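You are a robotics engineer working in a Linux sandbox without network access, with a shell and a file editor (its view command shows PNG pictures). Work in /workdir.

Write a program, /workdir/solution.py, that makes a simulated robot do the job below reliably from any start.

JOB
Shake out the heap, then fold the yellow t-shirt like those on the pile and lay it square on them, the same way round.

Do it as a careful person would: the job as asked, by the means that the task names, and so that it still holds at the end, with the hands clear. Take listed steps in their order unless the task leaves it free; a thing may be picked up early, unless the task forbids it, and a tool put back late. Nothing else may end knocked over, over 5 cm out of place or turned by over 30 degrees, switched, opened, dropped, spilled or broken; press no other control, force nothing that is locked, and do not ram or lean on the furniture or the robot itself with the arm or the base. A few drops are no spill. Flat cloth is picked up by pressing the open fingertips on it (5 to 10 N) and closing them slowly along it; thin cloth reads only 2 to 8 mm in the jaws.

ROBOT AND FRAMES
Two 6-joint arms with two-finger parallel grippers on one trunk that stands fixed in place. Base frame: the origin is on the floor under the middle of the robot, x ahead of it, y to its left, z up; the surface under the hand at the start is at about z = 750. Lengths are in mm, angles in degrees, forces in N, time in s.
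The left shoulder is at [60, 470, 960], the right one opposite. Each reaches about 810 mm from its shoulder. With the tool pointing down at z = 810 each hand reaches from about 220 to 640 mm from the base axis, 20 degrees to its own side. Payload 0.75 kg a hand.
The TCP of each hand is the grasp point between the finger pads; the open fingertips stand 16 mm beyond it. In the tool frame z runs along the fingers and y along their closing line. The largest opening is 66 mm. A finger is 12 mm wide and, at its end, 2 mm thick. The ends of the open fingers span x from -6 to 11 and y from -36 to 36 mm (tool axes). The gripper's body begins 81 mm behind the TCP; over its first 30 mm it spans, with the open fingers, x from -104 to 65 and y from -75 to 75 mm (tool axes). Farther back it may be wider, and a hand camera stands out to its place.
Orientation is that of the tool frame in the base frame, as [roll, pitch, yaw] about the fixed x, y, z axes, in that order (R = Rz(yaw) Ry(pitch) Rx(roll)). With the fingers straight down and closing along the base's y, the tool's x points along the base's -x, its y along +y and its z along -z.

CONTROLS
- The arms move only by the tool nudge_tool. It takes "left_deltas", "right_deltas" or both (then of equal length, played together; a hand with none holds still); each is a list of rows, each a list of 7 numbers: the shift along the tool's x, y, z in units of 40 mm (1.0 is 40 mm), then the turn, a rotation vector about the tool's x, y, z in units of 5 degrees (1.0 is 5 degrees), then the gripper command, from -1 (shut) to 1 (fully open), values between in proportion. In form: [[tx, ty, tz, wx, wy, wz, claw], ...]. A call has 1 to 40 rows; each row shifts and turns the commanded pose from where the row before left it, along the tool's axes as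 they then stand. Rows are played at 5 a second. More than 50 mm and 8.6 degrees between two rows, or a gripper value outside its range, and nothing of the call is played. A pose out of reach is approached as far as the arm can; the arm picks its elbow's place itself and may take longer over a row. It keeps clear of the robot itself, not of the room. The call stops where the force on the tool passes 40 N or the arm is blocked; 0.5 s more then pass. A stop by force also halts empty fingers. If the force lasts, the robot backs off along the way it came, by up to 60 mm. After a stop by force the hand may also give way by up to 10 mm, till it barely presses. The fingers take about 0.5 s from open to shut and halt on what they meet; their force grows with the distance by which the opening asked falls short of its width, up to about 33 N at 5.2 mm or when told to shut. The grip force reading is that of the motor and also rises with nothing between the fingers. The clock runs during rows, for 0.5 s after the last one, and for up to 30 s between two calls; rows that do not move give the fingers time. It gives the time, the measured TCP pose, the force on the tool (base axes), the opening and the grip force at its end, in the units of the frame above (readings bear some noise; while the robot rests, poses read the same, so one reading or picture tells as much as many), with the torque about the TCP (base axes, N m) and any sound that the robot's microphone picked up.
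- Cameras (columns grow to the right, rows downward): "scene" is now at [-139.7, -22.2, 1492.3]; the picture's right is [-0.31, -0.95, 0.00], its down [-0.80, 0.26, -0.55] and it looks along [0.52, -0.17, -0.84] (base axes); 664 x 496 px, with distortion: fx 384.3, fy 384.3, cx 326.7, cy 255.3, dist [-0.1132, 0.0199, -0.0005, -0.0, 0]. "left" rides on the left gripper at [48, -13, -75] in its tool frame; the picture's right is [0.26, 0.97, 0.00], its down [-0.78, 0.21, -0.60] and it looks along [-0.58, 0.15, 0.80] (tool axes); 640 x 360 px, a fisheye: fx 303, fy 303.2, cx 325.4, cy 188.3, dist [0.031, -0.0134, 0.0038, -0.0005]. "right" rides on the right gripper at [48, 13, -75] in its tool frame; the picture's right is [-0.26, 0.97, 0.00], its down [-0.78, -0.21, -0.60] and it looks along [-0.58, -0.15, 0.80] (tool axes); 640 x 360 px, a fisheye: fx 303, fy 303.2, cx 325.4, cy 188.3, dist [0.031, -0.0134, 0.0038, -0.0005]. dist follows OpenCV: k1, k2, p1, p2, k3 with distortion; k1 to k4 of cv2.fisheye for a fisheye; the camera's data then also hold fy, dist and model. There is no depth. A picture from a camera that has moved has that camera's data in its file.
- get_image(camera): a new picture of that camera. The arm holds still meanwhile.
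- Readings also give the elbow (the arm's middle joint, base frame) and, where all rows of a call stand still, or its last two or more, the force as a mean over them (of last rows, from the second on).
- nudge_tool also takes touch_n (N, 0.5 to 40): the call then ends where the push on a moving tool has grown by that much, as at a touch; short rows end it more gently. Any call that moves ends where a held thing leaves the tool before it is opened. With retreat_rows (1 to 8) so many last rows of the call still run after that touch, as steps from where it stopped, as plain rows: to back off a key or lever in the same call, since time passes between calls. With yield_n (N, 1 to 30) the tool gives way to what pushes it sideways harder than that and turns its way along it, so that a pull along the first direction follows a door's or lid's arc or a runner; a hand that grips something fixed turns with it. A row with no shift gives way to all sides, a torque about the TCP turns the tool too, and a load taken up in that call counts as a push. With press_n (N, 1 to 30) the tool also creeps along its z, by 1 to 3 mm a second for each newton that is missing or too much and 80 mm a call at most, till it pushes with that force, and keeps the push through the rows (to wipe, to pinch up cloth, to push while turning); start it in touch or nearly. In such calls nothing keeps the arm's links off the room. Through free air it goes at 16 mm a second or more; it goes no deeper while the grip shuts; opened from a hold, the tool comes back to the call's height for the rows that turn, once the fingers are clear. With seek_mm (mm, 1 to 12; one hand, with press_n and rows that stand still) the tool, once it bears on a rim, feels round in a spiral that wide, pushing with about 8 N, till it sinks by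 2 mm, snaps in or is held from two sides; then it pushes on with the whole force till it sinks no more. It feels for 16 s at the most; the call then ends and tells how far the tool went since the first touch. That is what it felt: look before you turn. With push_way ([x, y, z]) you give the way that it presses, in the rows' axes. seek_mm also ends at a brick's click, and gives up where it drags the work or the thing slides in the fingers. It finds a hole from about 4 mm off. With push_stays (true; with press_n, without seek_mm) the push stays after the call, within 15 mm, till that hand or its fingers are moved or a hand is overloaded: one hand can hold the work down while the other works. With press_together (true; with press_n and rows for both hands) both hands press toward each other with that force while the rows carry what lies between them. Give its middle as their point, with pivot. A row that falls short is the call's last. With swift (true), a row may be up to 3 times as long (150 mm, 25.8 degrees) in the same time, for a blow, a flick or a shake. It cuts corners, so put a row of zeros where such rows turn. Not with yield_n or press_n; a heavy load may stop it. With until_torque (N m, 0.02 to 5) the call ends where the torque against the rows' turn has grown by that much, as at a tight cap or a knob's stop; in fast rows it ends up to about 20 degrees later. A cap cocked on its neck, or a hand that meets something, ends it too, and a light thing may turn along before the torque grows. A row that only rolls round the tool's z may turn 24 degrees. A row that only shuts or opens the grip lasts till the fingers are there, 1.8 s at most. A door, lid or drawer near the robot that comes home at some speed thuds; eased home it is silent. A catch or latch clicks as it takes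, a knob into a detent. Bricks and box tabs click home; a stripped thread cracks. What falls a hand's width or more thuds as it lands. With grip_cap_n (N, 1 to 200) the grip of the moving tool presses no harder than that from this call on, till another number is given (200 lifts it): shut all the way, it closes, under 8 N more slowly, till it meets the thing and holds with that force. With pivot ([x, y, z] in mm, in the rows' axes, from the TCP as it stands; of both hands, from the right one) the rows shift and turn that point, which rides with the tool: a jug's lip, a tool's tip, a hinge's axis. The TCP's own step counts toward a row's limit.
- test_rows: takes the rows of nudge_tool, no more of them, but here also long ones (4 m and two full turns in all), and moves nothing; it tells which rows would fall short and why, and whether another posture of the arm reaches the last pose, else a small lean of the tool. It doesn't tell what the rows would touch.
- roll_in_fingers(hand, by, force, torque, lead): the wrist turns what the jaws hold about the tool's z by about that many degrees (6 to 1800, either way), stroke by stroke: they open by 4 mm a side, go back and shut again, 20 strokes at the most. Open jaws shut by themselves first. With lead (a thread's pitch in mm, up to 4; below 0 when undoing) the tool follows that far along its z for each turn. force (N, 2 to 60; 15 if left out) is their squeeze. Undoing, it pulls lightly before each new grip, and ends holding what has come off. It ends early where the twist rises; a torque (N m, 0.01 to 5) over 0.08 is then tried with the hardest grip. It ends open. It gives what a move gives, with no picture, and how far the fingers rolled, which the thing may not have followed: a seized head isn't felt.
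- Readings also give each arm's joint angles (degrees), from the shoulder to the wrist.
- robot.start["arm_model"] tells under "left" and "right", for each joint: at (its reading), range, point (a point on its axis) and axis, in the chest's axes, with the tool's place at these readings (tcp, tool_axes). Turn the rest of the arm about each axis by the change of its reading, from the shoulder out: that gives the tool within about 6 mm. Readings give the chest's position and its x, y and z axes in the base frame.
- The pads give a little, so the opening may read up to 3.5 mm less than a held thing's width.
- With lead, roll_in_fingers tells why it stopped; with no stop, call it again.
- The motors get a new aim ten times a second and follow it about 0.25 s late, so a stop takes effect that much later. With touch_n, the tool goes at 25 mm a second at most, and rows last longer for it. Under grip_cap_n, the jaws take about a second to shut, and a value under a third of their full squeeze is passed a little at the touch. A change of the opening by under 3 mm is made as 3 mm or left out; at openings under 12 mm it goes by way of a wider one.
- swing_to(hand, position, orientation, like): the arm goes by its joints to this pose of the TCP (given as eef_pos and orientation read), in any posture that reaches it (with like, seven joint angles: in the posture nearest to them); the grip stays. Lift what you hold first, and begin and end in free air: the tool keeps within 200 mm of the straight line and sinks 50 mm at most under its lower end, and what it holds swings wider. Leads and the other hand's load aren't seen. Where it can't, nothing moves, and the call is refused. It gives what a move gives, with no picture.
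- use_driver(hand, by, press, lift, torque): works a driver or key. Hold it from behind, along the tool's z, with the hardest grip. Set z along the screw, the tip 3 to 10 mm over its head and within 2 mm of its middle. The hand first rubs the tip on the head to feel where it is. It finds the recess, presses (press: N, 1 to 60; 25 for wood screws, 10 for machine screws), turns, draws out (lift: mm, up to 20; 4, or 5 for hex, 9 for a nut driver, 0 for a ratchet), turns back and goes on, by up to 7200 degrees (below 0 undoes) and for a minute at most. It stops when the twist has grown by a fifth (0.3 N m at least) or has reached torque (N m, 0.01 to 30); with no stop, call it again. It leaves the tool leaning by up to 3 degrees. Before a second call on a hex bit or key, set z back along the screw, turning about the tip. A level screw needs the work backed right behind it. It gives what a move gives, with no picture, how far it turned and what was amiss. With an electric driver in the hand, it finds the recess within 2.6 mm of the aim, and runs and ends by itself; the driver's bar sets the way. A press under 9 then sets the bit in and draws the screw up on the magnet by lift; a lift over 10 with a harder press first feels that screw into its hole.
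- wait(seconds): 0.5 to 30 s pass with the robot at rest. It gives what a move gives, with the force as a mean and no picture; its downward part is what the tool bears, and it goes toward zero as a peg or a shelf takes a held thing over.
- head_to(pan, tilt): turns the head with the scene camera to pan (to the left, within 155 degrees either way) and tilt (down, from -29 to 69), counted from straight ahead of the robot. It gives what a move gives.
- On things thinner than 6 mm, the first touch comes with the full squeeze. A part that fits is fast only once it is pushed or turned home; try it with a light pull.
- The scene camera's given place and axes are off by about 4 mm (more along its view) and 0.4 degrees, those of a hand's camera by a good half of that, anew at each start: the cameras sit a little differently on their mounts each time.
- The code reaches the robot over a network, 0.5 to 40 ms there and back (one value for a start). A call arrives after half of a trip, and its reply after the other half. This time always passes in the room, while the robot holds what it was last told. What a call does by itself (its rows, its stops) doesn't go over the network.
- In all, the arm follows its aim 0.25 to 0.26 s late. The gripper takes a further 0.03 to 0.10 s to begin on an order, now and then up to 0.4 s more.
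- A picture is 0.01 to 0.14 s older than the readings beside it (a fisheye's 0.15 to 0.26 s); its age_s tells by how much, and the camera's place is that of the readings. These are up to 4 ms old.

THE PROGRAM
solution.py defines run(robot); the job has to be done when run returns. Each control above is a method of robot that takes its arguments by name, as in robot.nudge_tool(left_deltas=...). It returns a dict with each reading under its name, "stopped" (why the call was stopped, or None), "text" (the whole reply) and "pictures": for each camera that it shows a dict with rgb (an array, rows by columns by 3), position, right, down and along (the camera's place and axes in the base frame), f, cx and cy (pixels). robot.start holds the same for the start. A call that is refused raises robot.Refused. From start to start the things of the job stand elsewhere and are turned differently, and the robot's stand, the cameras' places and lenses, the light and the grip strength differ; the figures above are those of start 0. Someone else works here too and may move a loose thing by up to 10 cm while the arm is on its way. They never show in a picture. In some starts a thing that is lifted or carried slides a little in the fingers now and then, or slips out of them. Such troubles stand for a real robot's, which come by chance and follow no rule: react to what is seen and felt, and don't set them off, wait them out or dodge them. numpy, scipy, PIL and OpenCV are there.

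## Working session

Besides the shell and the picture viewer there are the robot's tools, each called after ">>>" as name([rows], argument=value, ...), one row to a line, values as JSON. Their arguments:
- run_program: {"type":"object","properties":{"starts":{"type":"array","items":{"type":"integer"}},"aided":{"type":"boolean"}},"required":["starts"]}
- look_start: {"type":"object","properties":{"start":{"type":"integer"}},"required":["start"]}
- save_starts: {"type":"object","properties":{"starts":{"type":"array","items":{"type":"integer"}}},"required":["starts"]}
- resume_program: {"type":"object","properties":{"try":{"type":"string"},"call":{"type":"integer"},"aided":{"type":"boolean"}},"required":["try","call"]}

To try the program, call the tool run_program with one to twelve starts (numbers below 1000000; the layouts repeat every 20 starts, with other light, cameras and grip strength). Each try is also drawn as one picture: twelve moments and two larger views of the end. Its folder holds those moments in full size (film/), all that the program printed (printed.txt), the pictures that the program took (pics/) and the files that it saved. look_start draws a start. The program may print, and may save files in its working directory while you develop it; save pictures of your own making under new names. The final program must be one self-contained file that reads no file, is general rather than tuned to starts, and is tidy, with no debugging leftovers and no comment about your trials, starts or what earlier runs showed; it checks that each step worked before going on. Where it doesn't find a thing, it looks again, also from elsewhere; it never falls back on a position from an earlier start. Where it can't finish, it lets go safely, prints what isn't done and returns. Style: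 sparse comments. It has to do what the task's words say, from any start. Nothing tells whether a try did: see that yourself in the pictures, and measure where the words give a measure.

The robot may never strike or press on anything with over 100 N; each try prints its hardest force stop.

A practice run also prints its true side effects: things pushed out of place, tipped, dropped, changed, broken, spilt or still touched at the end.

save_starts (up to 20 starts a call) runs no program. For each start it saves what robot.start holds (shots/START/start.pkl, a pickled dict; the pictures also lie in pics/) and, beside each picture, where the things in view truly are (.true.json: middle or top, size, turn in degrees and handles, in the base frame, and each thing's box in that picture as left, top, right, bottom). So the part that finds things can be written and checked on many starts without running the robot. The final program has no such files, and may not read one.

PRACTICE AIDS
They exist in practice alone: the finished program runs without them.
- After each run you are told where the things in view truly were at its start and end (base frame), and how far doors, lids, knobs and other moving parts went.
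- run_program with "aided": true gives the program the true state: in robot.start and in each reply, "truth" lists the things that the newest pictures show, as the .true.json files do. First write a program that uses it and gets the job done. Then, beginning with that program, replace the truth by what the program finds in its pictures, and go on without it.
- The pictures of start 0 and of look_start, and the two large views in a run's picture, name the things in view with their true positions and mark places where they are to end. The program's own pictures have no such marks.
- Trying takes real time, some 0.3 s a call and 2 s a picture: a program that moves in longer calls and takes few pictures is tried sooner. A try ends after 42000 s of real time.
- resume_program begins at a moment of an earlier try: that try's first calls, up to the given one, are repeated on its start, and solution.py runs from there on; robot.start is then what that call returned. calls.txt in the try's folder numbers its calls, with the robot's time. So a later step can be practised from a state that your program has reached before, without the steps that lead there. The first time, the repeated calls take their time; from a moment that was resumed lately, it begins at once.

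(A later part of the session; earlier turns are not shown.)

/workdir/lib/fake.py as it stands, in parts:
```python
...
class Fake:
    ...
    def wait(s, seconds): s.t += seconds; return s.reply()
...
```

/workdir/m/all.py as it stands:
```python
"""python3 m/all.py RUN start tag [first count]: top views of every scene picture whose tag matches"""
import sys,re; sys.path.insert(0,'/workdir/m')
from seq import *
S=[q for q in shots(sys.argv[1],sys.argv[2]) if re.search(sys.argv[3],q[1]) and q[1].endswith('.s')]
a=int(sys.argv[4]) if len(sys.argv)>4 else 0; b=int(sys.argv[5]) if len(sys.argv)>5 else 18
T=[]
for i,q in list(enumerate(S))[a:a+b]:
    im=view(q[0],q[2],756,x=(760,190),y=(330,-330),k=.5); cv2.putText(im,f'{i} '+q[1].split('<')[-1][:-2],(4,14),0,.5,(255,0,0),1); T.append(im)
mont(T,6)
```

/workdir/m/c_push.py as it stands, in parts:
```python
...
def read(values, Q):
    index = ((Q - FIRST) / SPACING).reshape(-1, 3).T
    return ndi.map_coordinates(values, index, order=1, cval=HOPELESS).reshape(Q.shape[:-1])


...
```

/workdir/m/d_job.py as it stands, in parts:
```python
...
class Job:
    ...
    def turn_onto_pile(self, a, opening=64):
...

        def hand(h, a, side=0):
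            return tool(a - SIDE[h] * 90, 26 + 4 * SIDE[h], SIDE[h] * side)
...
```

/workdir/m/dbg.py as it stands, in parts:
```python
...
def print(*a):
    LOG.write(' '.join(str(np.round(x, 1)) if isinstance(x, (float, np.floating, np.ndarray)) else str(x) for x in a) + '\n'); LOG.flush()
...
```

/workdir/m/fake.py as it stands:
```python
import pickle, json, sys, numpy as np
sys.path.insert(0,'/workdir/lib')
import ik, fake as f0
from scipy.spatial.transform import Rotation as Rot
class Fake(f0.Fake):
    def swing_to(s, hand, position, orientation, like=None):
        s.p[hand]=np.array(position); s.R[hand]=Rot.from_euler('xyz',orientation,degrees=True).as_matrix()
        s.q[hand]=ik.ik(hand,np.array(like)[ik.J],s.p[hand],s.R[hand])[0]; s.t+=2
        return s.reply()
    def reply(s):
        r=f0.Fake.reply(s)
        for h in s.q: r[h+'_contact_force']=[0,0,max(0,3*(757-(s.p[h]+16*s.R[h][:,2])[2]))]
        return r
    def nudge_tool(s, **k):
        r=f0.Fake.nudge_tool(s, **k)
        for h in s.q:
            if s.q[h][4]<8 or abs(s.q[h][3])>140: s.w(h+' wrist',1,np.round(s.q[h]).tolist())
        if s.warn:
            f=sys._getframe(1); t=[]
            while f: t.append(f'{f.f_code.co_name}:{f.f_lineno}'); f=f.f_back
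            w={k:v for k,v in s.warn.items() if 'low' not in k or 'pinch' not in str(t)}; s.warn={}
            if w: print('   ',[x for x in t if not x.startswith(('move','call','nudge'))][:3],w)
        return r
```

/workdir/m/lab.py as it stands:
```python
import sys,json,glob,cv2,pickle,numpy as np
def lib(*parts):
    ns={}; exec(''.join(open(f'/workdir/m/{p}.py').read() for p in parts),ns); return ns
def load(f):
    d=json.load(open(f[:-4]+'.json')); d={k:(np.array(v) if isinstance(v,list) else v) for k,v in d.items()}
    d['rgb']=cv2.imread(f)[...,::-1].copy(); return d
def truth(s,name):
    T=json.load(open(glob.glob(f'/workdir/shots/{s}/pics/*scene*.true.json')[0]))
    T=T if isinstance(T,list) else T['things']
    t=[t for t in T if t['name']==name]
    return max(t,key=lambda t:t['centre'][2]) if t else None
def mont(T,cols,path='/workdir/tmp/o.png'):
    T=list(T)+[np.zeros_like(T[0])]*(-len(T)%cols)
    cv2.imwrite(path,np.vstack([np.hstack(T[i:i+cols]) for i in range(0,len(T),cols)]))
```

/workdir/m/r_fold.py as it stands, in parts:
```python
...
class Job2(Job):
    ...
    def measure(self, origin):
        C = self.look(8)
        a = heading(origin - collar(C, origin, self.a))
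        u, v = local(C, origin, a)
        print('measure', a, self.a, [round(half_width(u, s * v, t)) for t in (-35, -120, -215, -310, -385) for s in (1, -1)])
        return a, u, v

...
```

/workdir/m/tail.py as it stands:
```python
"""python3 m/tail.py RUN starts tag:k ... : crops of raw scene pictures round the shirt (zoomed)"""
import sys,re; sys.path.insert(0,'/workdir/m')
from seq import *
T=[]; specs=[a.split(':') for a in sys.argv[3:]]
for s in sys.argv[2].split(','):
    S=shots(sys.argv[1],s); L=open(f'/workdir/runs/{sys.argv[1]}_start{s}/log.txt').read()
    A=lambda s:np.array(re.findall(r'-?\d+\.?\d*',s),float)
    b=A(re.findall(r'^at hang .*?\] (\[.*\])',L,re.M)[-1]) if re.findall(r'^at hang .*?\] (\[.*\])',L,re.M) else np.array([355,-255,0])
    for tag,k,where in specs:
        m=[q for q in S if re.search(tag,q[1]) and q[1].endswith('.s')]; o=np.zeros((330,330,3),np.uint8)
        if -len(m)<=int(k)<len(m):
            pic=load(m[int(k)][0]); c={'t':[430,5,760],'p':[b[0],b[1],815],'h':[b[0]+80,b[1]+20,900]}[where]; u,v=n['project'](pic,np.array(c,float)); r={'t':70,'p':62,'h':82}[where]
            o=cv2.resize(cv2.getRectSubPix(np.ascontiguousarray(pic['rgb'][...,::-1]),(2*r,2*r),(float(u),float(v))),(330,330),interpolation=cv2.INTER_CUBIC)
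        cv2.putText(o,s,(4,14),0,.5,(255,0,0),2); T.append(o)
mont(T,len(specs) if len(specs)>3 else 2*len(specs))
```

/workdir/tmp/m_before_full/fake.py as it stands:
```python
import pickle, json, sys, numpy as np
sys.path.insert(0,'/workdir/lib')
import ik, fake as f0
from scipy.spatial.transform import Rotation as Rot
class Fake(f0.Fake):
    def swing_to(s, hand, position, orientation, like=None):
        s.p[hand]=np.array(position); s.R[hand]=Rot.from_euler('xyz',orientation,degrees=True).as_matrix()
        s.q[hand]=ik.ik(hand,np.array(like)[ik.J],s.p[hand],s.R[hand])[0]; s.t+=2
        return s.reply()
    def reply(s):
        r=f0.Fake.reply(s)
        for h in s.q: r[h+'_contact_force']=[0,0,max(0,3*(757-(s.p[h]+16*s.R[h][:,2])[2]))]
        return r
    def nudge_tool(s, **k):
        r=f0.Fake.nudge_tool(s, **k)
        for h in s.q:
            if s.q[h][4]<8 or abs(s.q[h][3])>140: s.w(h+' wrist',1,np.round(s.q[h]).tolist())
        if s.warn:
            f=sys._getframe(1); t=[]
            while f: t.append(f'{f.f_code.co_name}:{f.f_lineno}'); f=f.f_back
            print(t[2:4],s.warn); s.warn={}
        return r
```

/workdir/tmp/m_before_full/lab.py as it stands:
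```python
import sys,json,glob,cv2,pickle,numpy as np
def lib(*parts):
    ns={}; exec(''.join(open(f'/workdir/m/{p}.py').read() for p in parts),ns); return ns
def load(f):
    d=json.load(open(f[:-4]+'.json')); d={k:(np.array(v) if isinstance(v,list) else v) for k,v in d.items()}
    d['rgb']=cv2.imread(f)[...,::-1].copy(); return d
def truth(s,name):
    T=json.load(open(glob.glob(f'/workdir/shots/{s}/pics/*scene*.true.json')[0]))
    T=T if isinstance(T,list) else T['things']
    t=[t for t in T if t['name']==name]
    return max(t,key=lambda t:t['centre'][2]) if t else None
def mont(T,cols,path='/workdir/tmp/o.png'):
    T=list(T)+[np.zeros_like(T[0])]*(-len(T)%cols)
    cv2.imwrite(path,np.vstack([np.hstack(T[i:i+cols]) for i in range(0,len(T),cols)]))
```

```bash
cd /workdir; python3 m/tail.py 039 201,202,203,205,206,207 fold_half:0:t packet_is:0:t ^turn_onto:1:h ^turn_onto:2:h ^turn_onto:3:p push_back:0:p; grep -h "^#" runs/039_start203/log.txt | awk '{print $6}' | uniq | sed -n '1p;$p'; grep -h "^#" runs/039_start210/log.txt | awk '{print $6}' | uniq | sed -n '1p;$p'; grep -h "^#" runs/039_start202/log.txt | awk '{print $6}' | uniq | sed -n '1p;$p'
```

```text
03:05
03:50
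03:03
04:06
03:03
04:03
```

View /workdir/tmp/o.png

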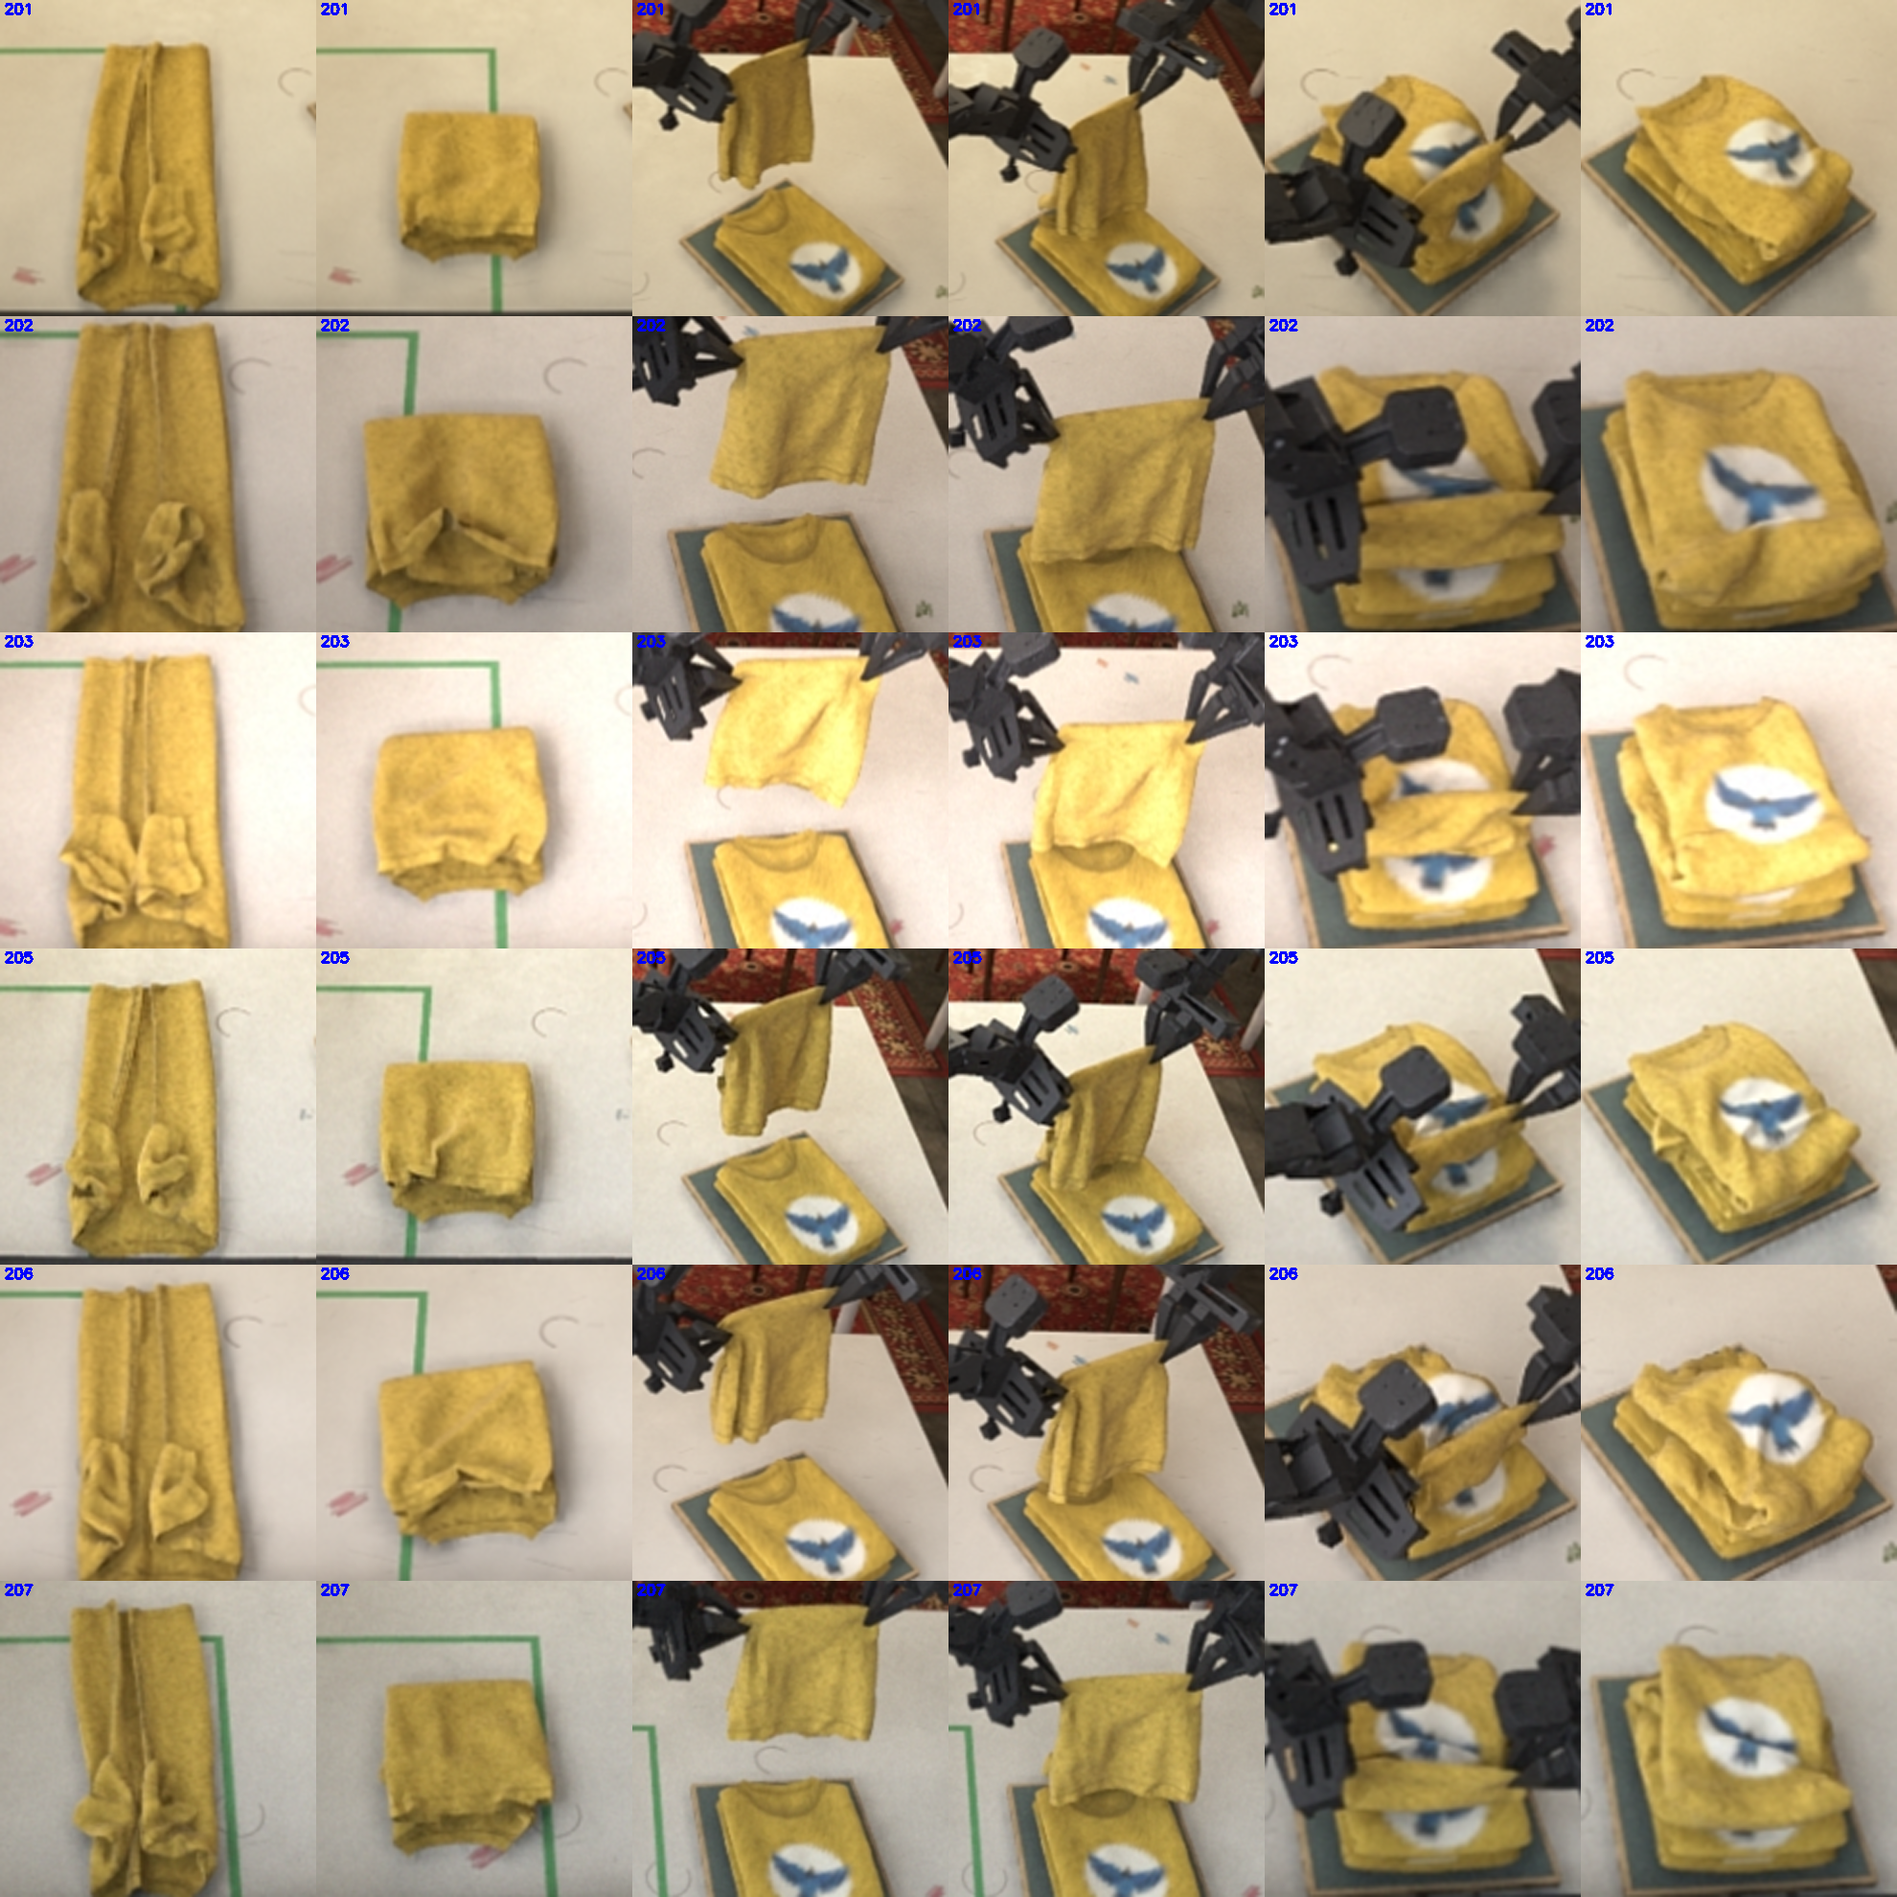

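```bash
cd /workdir; cp m/d_job.py m/d_job_039.bak; cp m/c_push.py m/c_push_039.bak; cp m/b_vis.py m/b_vis_039.bak; cp solution.py m/solution_039.bak; cat > solution.py <<'E'
import time
def run(robot):
    print(time.strftime('%H:%M:%S')); robot.wait(seconds=1); print(time.strftime('%H:%M:%S'))
E
```

```text
(no output)
```

>>> resume_program(try="039_start201", call=1)

```text
start 201: the program ran to its end; ended at 3 s after 1 calls; force stops 0; side effects: none; picture: runs/040_start201/film.png
truly, at the start (base frame, mm): t-shirt middle [488.0, -6.0, 780.0], its own corners (two of the hem, then the upper outer ends) [[462.0, -9.0, 762.0], [482.0, -23.0, 751.0], [527.0, -105.0, 751.0], [484.0, 98.0, 766.0]], the middle of its top edge [542.0, 2.0, 752.0], 22% lying open; folded t-shirt middle [458.0, -376.0, 793.0], turned -65.0 degrees; folded t-shirt middle [459.0, -378.0, 772.0], turned -66.0 degrees; shirt board middle [457.0, -375.0, 756.0], turned -65.0 degrees
truly, at the end (base frame, mm): t-shirt middle [488.0, -6.0, 780.0], its own corners (two of the hem, then the upper outer ends) [[462.0, -9.0, 762.0], [482.0, -23.0, 751.0], [527.0, -105.0, 751.0], [484.0, 98.0, 766.0]], the middle of its top edge [542.0, 2.0, 752.0], 22% lying open; folded t-shirt middle [458.0, -376.0, 793.0], turned -65.0 degrees; folded t-shirt middle [459.0, -378.0, 772.0], turned -66.0 degrees; shirt board middle [457.0, -375.0, 756.0], turned -65.0 degrees
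05:08:18
05:08:23
```

>>> resume_program(try="039_start205", call=1)

```text
start 205: the program ran to its end; ended at 3 s after 1 calls; force stops 0; side effects: none; picture: runs/041_start205/film.png
truly, at the start (base frame, mm): t-shirt middle [483.0, 81.0, 780.0], its own corners (two of the hem, then the upper outer ends) [[458.0, 71.0, 762.0], [481.0, 63.0, 751.0], [546.0, -4.0, 751.0], [452.0, 180.0, 766.0]], the middle of its top edge [533.0, 103.0, 752.0], 22% lying open; folded t-shirt middle [436.0, -307.0, 793.0], turned -93.0 degrees; folded t-shirt middle [437.0, -309.0, 772.0], turned -94.0 degrees; shirt board middle [435.0, -306.0, 756.0], turned -93.0 degrees
truly, at the end (base frame, mm): t-shirt middle [483.0, 81.0, 780.0], its own corners (two of the hem, then the upper outer ends) [[458.0, 71.0, 762.0], [481.0, 63.0, 751.0], [546.0, -4.0, 751.0], [452.0, 180.0, 766.0]], the middle of its top edge [533.0, 103.0, 752.0], 22% lying open; folded t-shirt middle [436.0, -307.0, 793.0], turned -93.0 degrees; folded t-shirt middle [437.0, -309.0, 772.0], turned -94.0 degrees; shirt board middle [435.0, -306.0, 756.0], turned -93.0 degrees
05:09:22
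05:09:25
```

```bash
cd /workdir; tail runs/04*/printed.txt
```

```text
==> runs/040_start201/printed.txt <==
05:08:18
05:08:23

==> runs/041_start205/printed.txt <==
05:09:22
05:09:25
```

```bash
cd /workdir; for r in 023_start3 024_start3 025_start0 032_start11; do echo "=== $r"; python3 - <<E
import re
s=open('runs/${r}/solution.py').read()
for m in re.finditer(r'\n    def (turn_over|turn_onto_pile)\(.*?(?=\n    def |\ndef )',s,re.S):
    t=m[0]; print(t[t.index('def hand'):][:2000])
E
done; cat lib/fake.py | head -80
```

```text
=== 023_start3
def hand(h, yaw, side=0):
            return tool(yaw - SIDE[h] * 90, pitch[h], SIDE[h] * side)
        grip = end - w / 2 + 6
        T = self.line_up({h: (c + grip * e + SIDE[h] * (hw[h] - inset) * n, hand(h, a, 0)) for h in HANDS}, w)
        if self.pinch(T, w): raise Trouble('empty')
        arms.picture('left'); arms.picture('right')
        V = {h: (T[h][0] - c) @ n for h in HANDS}
        L = grip - top
        def at(m, yaw, z, side=0):
            return dict({h: fit(h, v3(m + (V[h] + SIDE[h] * 2) * dirv(yaw + 90), z), hand(h, yaw, side)) for h in HANDS}, step=36)
        m = c + grip * e
        arms.move(at(m - 5 * e, a, 800), at(m - .25 * L * e, a, 765 + .65 * L), at(m - .6 * L * e, a, 775 + L), at(m - .6 * L * e, a, 850 + L))
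        arms.picture(); arms.picture('left')
        pe = dirv(pa); foot = pc + 100 * pe
        arms.move(at(foot, pa, 850 + L), {}, {}, at(foot - 5 * pe, pa, 822 + L))
        arms.picture(); arms.picture('left')
        way = [(.25, .9), (.55, .68), (.85, .35), (1, .05)]
        arms.move(*[at(foot - f * 195 * pe, pa, 812 + k * L, -20 * f) for f, k in way])
        arms.picture(); arms.picture('left'); arms.picture('right')
        arms.move(each(by(v3(-4 * pe), 26), rows=2), each(by(v3(-20 * pe, 4)), step=14), each(by((0, 0, 70), back=30)))
        arms.park()
        arms.picture()
        for h in HANDS:
            p = v3(pc + SIDE[h] * 130 * dirv(pa + 90), 900)
            arms.move({h: outward(h, p, 30, 66)}, swift=True); arms.picture(h); arms.park()

=== 024_start3
def hand(yaw, side=0):
            return tool(yaw - SIDE[h] * 90, 0, SIDE[h] * side)
        grip = end - w / 2 + 6
        T = self.line_up({h: (c + grip * e, hand(a))}, w)
        if self.pinch(T, w): raise Trouble('empty')
        arms.picture(h)
        L = grip - top
        def at(m, yaw, z, side=0):
            return {h: fit(h, v3(m, z), hand(yaw, side)), 'step': 36}
        m = c + grip * e
        arms.move(at(m - 5 * e, a, 800), at(m - .25 * L * e, a, 765 + .65 * L), at(m - .6 * L * e, a, 775 + L), at(m - .6 * L * e, a, 850 + L))
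        arms.picture(); arms.picture(h)
        pe = dirv(pa); foot = pc + 145 * pe
        arms.move(at(foot, pa, 850 + L), {}, {}, at(foot - 5 * pe, pa, 822 + L))
        arms.picture(); arms.picture(h)
        way = [(.25, .9), (.55, .68), (.85, .35), (1, .05)]
        arms.move(*[at(foot - f * 195 * pe, pa, 812 + k * L, -20 * f) for f, k in way])
        arms.picture(); arms.picture(h)
        arms.move({h: by(v3(-4 * pe), 26), 'rows': 2}, {h: by(v3(-20 * pe, 8)), 'step': 14}, {h: by((0, 0, 70), back=30)})
        arms.park()
        arms.picture()
        for s in (-1, 1):
            p = v3(pc + s * 60 * dirv(pa + 90) + 90 * pe, 930)
            arms.move({h: outward(h, p, 10, 66)}, swift=True); arms.picture(h)
        arms.park()

=== 025_start0
def hand(h, a, side=0):
            return tool(a - SIDE[h] * 90, 26 + 4 * SIDE[h], SIDE[h] * side)
        targets = {h: (middle + grip * e + SIDE[h] * half[h] * n, hand(h, a)) for h in HANDS}
        G = self.take(self.line_up(targets, opening), {h: -SIDE[h] * n for h in HANDS}, opening, 760)
        offset = {h: G[h] - middle - grip * e + 2 * SIDE[h] * n for h in HANDS}
        drop = grip - top

        def at(origin, b, u, z, side=0):
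            return dict({h: fit(h, v3(origin + u * dirv(b) + turned(offset[h], b - a), z), hand(h, b, side))
                         for h in HANDS}, step=36)
        arms.move(*[at(middle, a, grip - f * drop, z) for f, z in
                    ((.02, 800), (.25, 765 + .65 * drop), (.6, 775 + drop), (.6, 850 + drop))])
        self.still_held()
        pile, b = self.board[:2], self.board[2]
        arms.move(at(pile, b, 135, 850 + drop), {}, {}, at(pile, b, 132, 822 + drop))
        arms.picture()  #D
        self.still_held()
        arms.move(*[at(pile, b, 135 - 180 * f, 812 + k * drop, -20 * f) for f, k in ((.2, .9), (.52, .68), (.84, .35), (1, .05))])
        arms.picture(); arms.picture('left'); arms.picture('right')  #D
        arms.move(each(by(v3(-4 * dirv(b)), 26), rows=2), each(by(v3(-20 * dirv(b), 4)), step=14),
                  each(by((0, 0, 70), back=30)))
        arms.park()
        self.laid = True

=== 032_start11
def hand(h, a, side=0):
            return tool(a - SIDE[h] * 90, 26 + 4 * SIDE[h], SIDE[h] * side)
        targets = {h: (middle + grip * e + SIDE[h] * half[h] * n, hand(h, a)) for h in HANDS}
        targets = self.line_up(targets, opening)
        self.take(targets, each(-e), opening, 757, dip=4, shift=-5, least=4.8)
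        offset = {h: targets[h][0] - middle - grip * e + 2 * SIDE[h] * n for h in HANDS}
        drop, trim = grip - top, each(np.zeros(3))

        def at(origin, b, u, z, side=0, opening=None, wide=0):
            places = {h: origin + u * dirv(b) + turned(offset[h] + SIDE[h] * wide * n, b - a) for h in HANDS}
            return dict({h: fit(h, v3(p, z) + trim[h], hand(h, b, side), opening) for h, p in places.items()}, step=36)
        arms.move(*[at(middle, a, grip - f * drop, z) for f, z in
                    ((.02, 800), (.25, 765 + .65 * drop), (.6, 775 + drop), (.6, 850 + drop))])
        self.still_held()
        pile, b = self.board[:2], self.board[2]
        arms.move(at(pile, b, 130, 865 + drop), {}, {}, at(pile, b, 128, 835 + drop))
        trim = {h: -arms.lag(h) * [0, 0, 1] for h in HANDS}
        arms.move(at(pile, b, 128, 822 + drop))
        arms.picture()  #D
        self.still_held()
        end, side = 133 - drop, V['side']
        arms.move(*[at(pile, b, 130 + f * (end - 130), 820 + k * drop, side * f)
                    for f, k in ((.18, .88), (.48, .66), (.78, .33), (.94, .08), (1, .03))])
        arms.picture()  #D
        trim = each(np.zeros(3))
        if V['rel'] == 1:
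            arms.move(dict(at(pile, b, end - 28, 838, 0, 64), rows=4), {}, at(pile, b, end - 28, 940))
        elif V['rel'] == 2:
            arms.move(dict(at(pile, b, end - 28, 838, 0, 64), rows=4), at(pile, b, end - 30, 850),
                      dict(at(pile, b, end - 75, 850), step=16), at(pile, b, end - 75, 940))
        else:
            arms.move(dict(at(pile, b, end - 16, 836, side, 40), rows=3), dict(at(pile, b, end - 20, 845, side, wide=45), 
import pickle, json, numpy as np, ik
from scipy.spatial.transform import Rotation as Rot
SH = {'left': np.array([60., 470, 960]), 'right': np.array([60., -470, 960])}
BODY = np.array([[x, y, z] for x in (-40, 0, 40) for y in (-75, -37, 0, 37, 75) for z in (-81, -111)] + [[-104, 0, -100], [65, 0, -81], [65, 25, -81], [65, -25, -81], [0, 0, -150], [0, 0, -200]])
class Fake:
    class Refused(Exception): pass
    def __init__(s, n):
        s.start = pickle.load(open(f'/workdir/shots/{n}/start.pkl', 'rb'))
        s.truth = json.load(open(f'/workdir/shots/{n}/pics/000_scene.true.json'))['things']
        s.start['truth'] = s.truth
        s.p = {h: np.array(s.start[h + '_eef_pos']) for h in SH}
        s.R = {h: Rot.from_euler('xyz', s.start[h + '_orientation'], degrees=True).as_matrix() for h in SH}
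        s.q = {h: np.array(s.start[h + '_joint angles'])[ik.J] for h in SH}
        s.g = {h: 1 for h in SH}; s.t = 0; s.warn = {}; s.pic = s.start['pictures']['scene']
    def reply(s):
        r = dict(stopped=None, text='clock: 0', clock=round(s.t, 1), pictures={}, truth=s.truth)
        for h in SH:
            r[h + '_eef_pos'] = list(s.p[h]); r[h + '_orientation'] = list(Rot.from_matrix(s.R[h]).as_euler('xyz', degrees=True))
            r[h + '_contact_force'] = [0, 0, 0]; r[h + '_gripper_width'] = max(3, 33 * (s.g[h] + 1)); r[h + '_finger_force'] = 0
            r[h + '_joint angles'] = list(np.insert(s.q[h], 2, 0))
        return r
    def head_to(s, **k): s.t += 1; return s.reply()
    def wait(s, seconds): s.t += seconds; return s.reply()
    def test_rows(s, **k): return dict(text='ok')
    def get_image(s, camera): return dict(text='taken', stopped=None, truth=s.truth, pictures={camera: s.pic if camera == 'scene' else s.start['pictures'][camera]})
    def w(s, k, v, info=''):
        if k not in s.warn or v > s.warn[k][0]: s.warn[k] = (round(float(v)), info)
    def nudge_tool(s, left_deltas=None, right_deltas=None, swift=False, **k):
        D = {h: d for h, d in (('left', left_deltas), ('right', right_deltas)) if d is not None}
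        n = {len(d) for d in D.values()}; assert len(n) == 1; n = n.pop(); assert 1 <= n <= 40
        for i in range(n):
            for h, d in D.items():
                r = np.array(d[i]); f = 3 if swift else 1
                assert np.linalg.norm(r[:3]) * 40 <= 50 * f and np.linalg.norm(r[3:6]) * 5 <= 8.6 * f and abs(r[6]) <= 1, r
                s.p[h] = s.p[h] + s.R[h] @ r[:3] * 40; s.R[h] = s.R[h] @ Rot.from_rotvec(np.radians(r[3:6] * 5)).as_matrix(); s.g[h] = r[6]
                q, e, pt = ik.ik(h, s.q[h], s.p[h], s.R[h]); at = (i, np.round(s.p[h]).astype(int).tolist(), np.round(q).astype(int).tolist())
                if e > 4: s.w(h + ' short', e, at)
                if np.abs(q - s.q[h]).max() > 35 * f: s.w(h + ' jump', np.abs(q - s.q[h]).max(), at)
                s.q[h] = q
            box = {h: s.p[h] + BODY @ s.R[h].T for h in SH}
            dd = np.linalg.norm(box['left'][:, None] - box['right'][None], axis=2).min()
            if dd < 45: s.w('hands', -dd, i)
            for h in D:
                B = box[h]
                if B[:, 2].min() < 762: s.w(h + ' low', 762 - B[:, 2].min(), i)
                c = np.minimum(185 - B[:, 0], 850 - B[:, 2]).max()
                if c > 0: s.w(h + ' platform', c, i)
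        s.t += n * .2 + .5
        return s.reply()
```

```bash
cd /workdir; grep -H "^strip" runs/039_start*/log.txt | cut -c15-; grep -H "^top" runs/039_start*/log.txt | cut -c15- | tr '\n' ' '; echo; grep -H "^strip" runs/037_start*/log.txt | cut -c15-; grep -E "^(measure|tuck|fold )" runs/039_start208/log.txt; python3 m/all.py 039 208 "edge|fold_half|packet_is" 0 18
```

```text
200/log.txt:strip [650.   13.4] -0.0 [75, 71, 74, 74, 72, 76, 79, 72, 72, 70]
201/log.txt:strip [648.    8.8] -1.4 [77, 82, 84, 83, 86, 84, 84, 85, 82, 87]
202/log.txt:strip [656.1  17.7] 0.2 [80, 80, 86, 85, 87, 89, 87, 87, 89, 92]
203/log.txt:strip [651.8  20.2] 0.5 [82, 84, 85, 85, 84, 82, 90, 81, 76, 85]
204/log.txt:strip [647.5  -4.8] -2.0 [79, 76, 83, 82, 81, 82, 85, 81, 81, 79]
205/log.txt:strip [660.1  19.4] -0.3 [86, 82, 86, 88, 88, 90, 95, 87, 85, 87]
206/log.txt:strip [658.5  21.2] 2.9 [85, 84, 88, 87, 86, 87, 83, 84, 85, 84]
207/log.txt:strip [658.1  39.4] 4.9 [84, 79, 84, 83, 75, 80, 80, 71, 68, 65]
208/log.txt:strip [649.5  -5.7] 1.5 [79, 77, 85, 84, 87, 90, 111, 96, 95, 100]
209/log.txt:strip [648.7  11.8] -2.9 [85, 80, 84, 85, 78, 85, 89, 83, 69, 82]
211/log.txt:strip [648.1   7.1] -0.5 [79, 81, 82, 81, 79, 78, 72, 74, 77, 73]
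200/log.txt:top -371.7 length 237.9 200/log.txt:top -371.7 length 217.6 201/log.txt:top -362.6 length 230.7 201/log.txt:top -362.6 length 216.7 202/log.txt:top -365.7 length 236.3 202/log.txt:top -365.7 length 215.6 203/log.txt:top -356.7 length 226.7 203/log.txt:top -356.7 length 218.2 204/log.txt:top -364.6 length 227.1 204/log.txt:top -364.6 length 218.9 205/log.txt:top -379.5 length 240.8 205/log.txt:top -379.5 length 219.4 206/log.txt:top -370.8 length 232.5 206/log.txt:top -370.8 length 217.8 207/log.txt:top -360.9 length 232.4 207/log.txt:top -360.9 length 214.1 208/log.txt:top -346.3 length 211.8 208/log.txt:top -346.3 length 212.1 209/log.txt:top -358.5 length 225.3 209/log.txt:top -358.5 length 218.9 211/log.txt:top -357.8 length 235.2 211/log.txt:top -357.8 length 215.4 
100/log.txt:strip [656.2  13. ] -0.2 [87, 87, 87, 87, 84, 84, 73, 77, 76, 72]
102/log.txt:strip [647.6  30. ] 0.5 [84, 84, 85, 85, 84, 85, 81, 81, 82, 80]
105/log.txt:strip [665.6  19.3] 0.4 [79, 78, 82, 82, 82, 83, 81, 81, 84, 81]
106/log.txt:strip [642.8   5.4] -2.0 [92, 87, 88, 89, 87, 87, 86, 86, 85, 85]
108/log.txt:strip [655.8   4.5] -1.3 [87, 85, 89, 87, 85, 88, 95, 84, 80, 82]
112/log.txt:strip [669.1  26.1] 1.4 [73, 71, 81, 81, 83, 85, 85, 84, 95, 87]
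114/log.txt:strip [639.4  10.8] -1.9 [87, 92, 92, 91, 90, 90, 86, 83, 81, 81]
115/log.txt:strip [649.3  12.3] -2.0 [89, 85, 84, 86, 79, 82, 84, 79, 76, 80]
116/log.txt:strip [666.   36.5] 4.8 [74, 73, 80, 80, 85, 85, 84, 84, 87, 86]
116/log.txt:strip [666.   36.6] 4.9 [74, 73, 80, 80, 85, 85, 84, 84, 87, 86]
118/log.txt:strip [648.1  16.3] 2.2 [88, 83, 86, 86, 82, 86, 93, 80, 78, 80]
measure -2.9 [154, 158, 156, 159, 153, 163, 180, 233, 188, 244, 143, 139]
fold right 153.6 218 312.1 121
measure -1.8 [159, 86, 156, 95, 151, 103, 182, 110, 189, 115, 123, 114]
fold left 154.8 177.4 244.5 124.9
measure -2.2 [87, 72, 87, 85, 84, 98, 88, 106, 90, 113, 80, 111]
tuck right 116.3 -350
measure -2.3 [87, 73, 87, 85, 83, 97, 84, 106, 90, 112, 80, 110]
tuck right 112.7 -350
measure -2.2 [85, 74, 85, 85, 83, 97, 85, 106, 92, 109, 81, 114]
tuck right 112.3 -350
measure -1.8 [85, 74, 86, 85, 83, 97, 86, 106, 95, 110, 82, 114]
```

View /workdir/tmp/o.png

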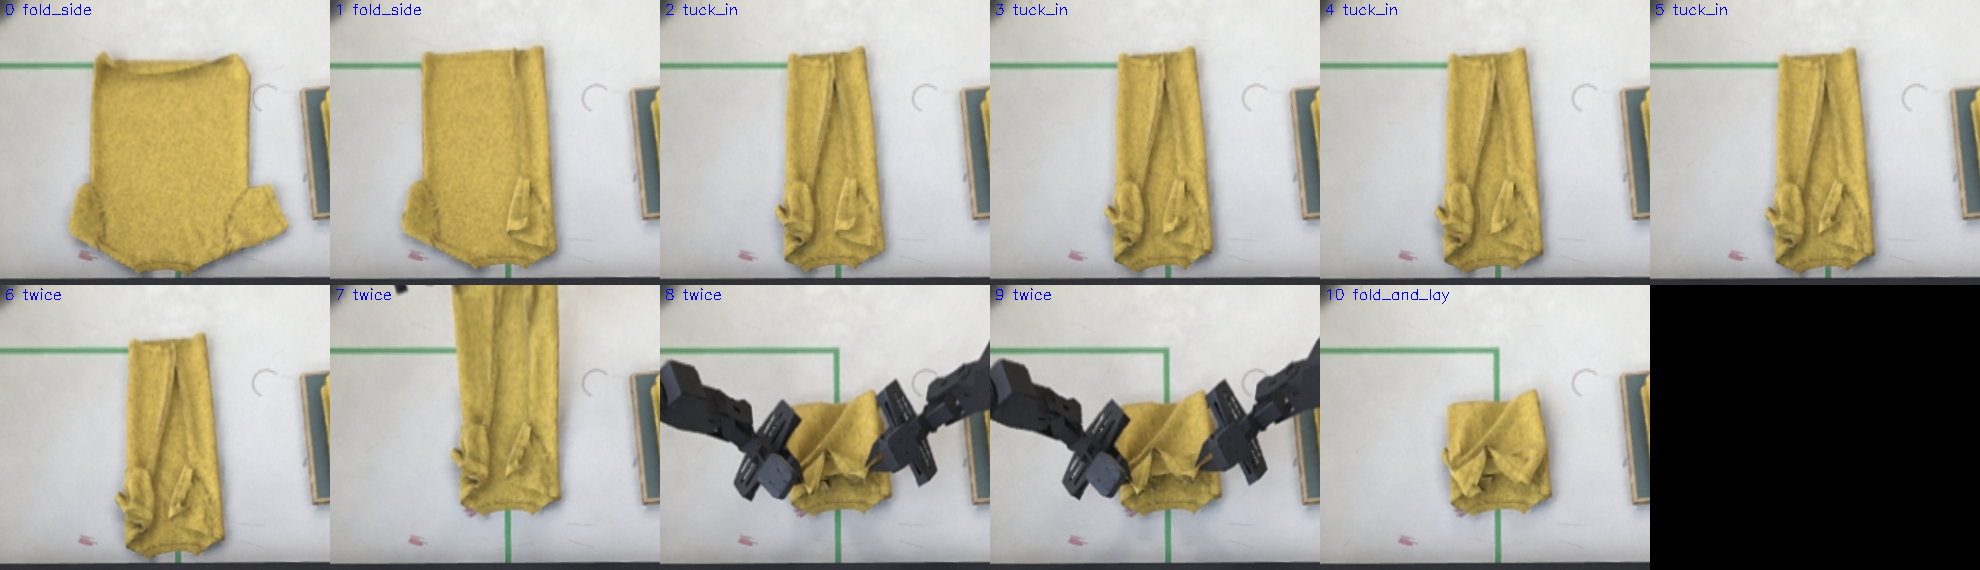

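```bash
cd /workdir; python3 - <<'E'
import glob,re,numpy as np
A=lambda s:np.array(re.findall(r'-?\d+\.?\d*',s),float)
for d in sorted(glob.glob('runs/03[79]_start*')):
    L=open(d+'/log.txt').read()
    M=[A(x) for x in re.findall(r'^measure.*',L,re.M)]; F=[A(x) for x in re.findall(r'^fold .*',L,re.M)]
    if len(M)<3: continue
    f=lambda m,k:m[1+k::2].astype(int).tolist()
    print(d[5:], 'R',f(M[0],1)[3:],int(F[0][1]),'->',f(M[1],1),'| L',f(M[1],0)[3:],int(F[1][1]),'->',f(M[2],0),'R',f(M[2],1),[m[0] for m in M[:3]])
E
```

```text
037_start100 R [220, 219, 128] 207 -> [92, 91, 88, 82, 80, 74] | L [179, 189, 140] 176 -> [93, 91, 87, 78, 78, 76] R [81, 83, 80, 77, 75, 71] [np.float64(-2.0), np.float64(-1.9), np.float64(-1.2)]
037_start102 R [218, 234, 153] 218 -> [82, 82, 81, 77, 78, 76] | L [193, 195, 140] 182 -> [94, 93, 90, 86, 87, 85] R [74, 77, 79, 77, 77, 77] [np.float64(-0.0), np.float64(-0.4), np.float64(-0.6)]
037_start105 R [227, 241, 160] 218 -> [74, 79, 81, 81, 82, 81] | L [188, 190, 134] 177 -> [94, 91, 88, 84, 84, 83] R [67, 73, 78, 80, 82, 80] [np.float64(-1.5), np.float64(-0.9), np.float64(-1.8)]
037_start106 R [232, 240, 142] 218 -> [86, 88, 85, 84, 83, 79] | L [189, 187, 131] 174 -> [92, 90, 88, 104, 111, 84] R [88, 88, 84, 82, 83, 80] [np.float64(-1.2), np.float64(-0.6), np.float64(-1.4)]
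037_start108 R [211, 242, 157] 218 -> [93, 92, 90, 86, 84, 81] | L [177, 179, 133] 167 -> [88, 89, 86, 86, 97, 84] R [86, 87, 86, 81, 81, 79] [np.float64(-0.9), np.float64(-0.3), np.float64(-0.8)]
037_start112 R [230, 247, 155] 218 -> [68, 79, 85, 88, 90, 93] | L [188, 191, 138] 179 -> [88, 91, 90, 89, 89, 92] R [62, 73, 78, 81, 83, 88] [np.float64(-1.2), np.float64(-0.1), np.float64(-0.7)]
037_start114 R [216, 207, 121] 194 -> [94, 97, 97, 94, 97, 93] | L [193, 192, 146] 180 -> [95, 95, 90, 81, 75, 73] R [86, 89, 90, 87, 89, 88] [np.float64(-4.4), np.float64(-3.7), np.float64(-4.1)]
037_start115 R [232, 242, 126] 218 -> [86, 86, 85, 82, 84, 84] | L [187, 188, 135] 176 -> [94, 89, 81, 88, 82, 75] R [81, 83, 80, 79, 81, 81] [np.float64(-3.8), np.float64(-2.6), np.float64(-3.1)]
037_start116 R [232, 246, 167] 218 -> [63, 74, 84, 87, 91, 94] | L [188, 212, 141] 196 -> [91, 92, 87, 81, 80, 77] R [60, 74, 84, 88, 92, 97] [np.float64(0.2), np.float64(1.0), np.float64(0.6)]
037_start118 R [221, 239, 143] 210 -> [86, 87, 84, 77, 76, 76] | L [187, 185, 120] 172 -> [93, 91, 86, 88, 95, 82] R [78, 81, 83, 76, 77, 79] [np.float64(1.2), np.float64(1.9), np.float64(1.6)]
039_start200 R [225, 241, 149] 218 -> [75, 76, 78, 77, 77, 79] | L [181, 190, 128] 177 -> [86, 82, 76, 69, 80, 68] R [61, 66, 73, 72, 74, 74] [np.float64(-2.9), np.float64(-2.4), np.float64(-2.6)]
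039_start201 R [226, 246, 149] 218 -> [84, 83, 82, 79, 80, 79] | L [181, 190, 138] 177 -> [77, 87, 92, 91, 93, 91] R [83, 82, 80, 77, 79, 78] [np.float64(0.4), np.float64(0.8), np.float64(0.3)]
039_start202 R [216, 227, 165] 215 -> [82, 86, 89, 90, 91, 95] | L [185, 187, 141] 175 -> [82, 87, 86, 85, 85, 87] R [81, 85, 89, 89, 90, 95] [np.float64(-0.7), np.float64(-0.1), np.float64(-0.5)]
039_start203 R [224, 242, 139] 218 -> [87, 87, 82, 77, 76, 74] | L [213, 222, 141] 201 -> [84, 88, 89, 99, 89, 84] R [84, 82, 77, 75, 76, 76] [np.float64(0.7), np.float64(1.7), np.float64(1.8)]
039_start204 R [234, 242, 152] 218 -> [87, 88, 86, 85, 85, 83] | L [174, 185, 138] 172 -> [80, 84, 82, 84, 91, 83] R [79, 81, 82, 80, 80, 77] [np.float64(-2.9), np.float64(-2.0), np.float64(-1.7)]
039_start205 R [201, 232, 171] 214 -> [81, 84, 84, 81, 81, 81] | L [192, 187, 154] 175 -> [96, 94, 96, 97, 100, 92] R [75, 80, 83, 79, 79, 79] [np.float64(0.4), np.float64(-0.4), np.float64(-0.5)]
039_start206 R [222, 244, 167] 212 -> [80, 83, 85, 82, 83, 83] | L [198, 193, 149] 181 -> [93, 93, 89, 82, 83, 82] R [79, 81, 84, 84, 85, 86] [np.float64(1.2), np.float64(1.8), np.float64(1.1)]
039_start207 R [189, 216, 136] 204 -> [70, 80, 83, 82, 83, 78] | L [180, 193, 133] 181 -> [99, 94, 77, 64, 79, 58] R [67, 76, 78, 76, 76, 72] [np.float64(0.8), np.float64(0.8), np.float64(0.8)]
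039_start208 R [233, 244, 139] 218 -> [86, 95, 103, 110, 115, 114] | L [182, 189, 123] 177 -> [87, 87, 84, 88, 90, 80] R [72, 85, 98, 106, 113, 111] [np.float64(-2.9), np.float64(-1.8), np.float64(-2.2)]
039_start209 R [231, 242, 141] 218 -> [80, 83, 82, 81, 81, 81] | L [178, 180, 143] 168 -> [93, 92, 86, 97, 100, 77] R [72, 78, 77, 74, 75, 75] [np.float64(-3.9), np.float64(-3.2), np.float64(-2.9)]
039_start211 R [226, 243, 163] 218 -> [83, 87, 86, 83, 83, 81] | L [179, 193, 148] 180 -> [86, 86, 81, 70, 76, 74] R [75, 77, 77, 75, 76, 78] [np.float64(-2.5), np.float64(-2.0), np.float64(-2.3)]
```

```bash
cd /workdir; python3 m/seq.py 039 200,201,202,207,209,211 edge:0:754:260 edge:1:756:200 edge:2:758:140
```

```text
(no output)
```

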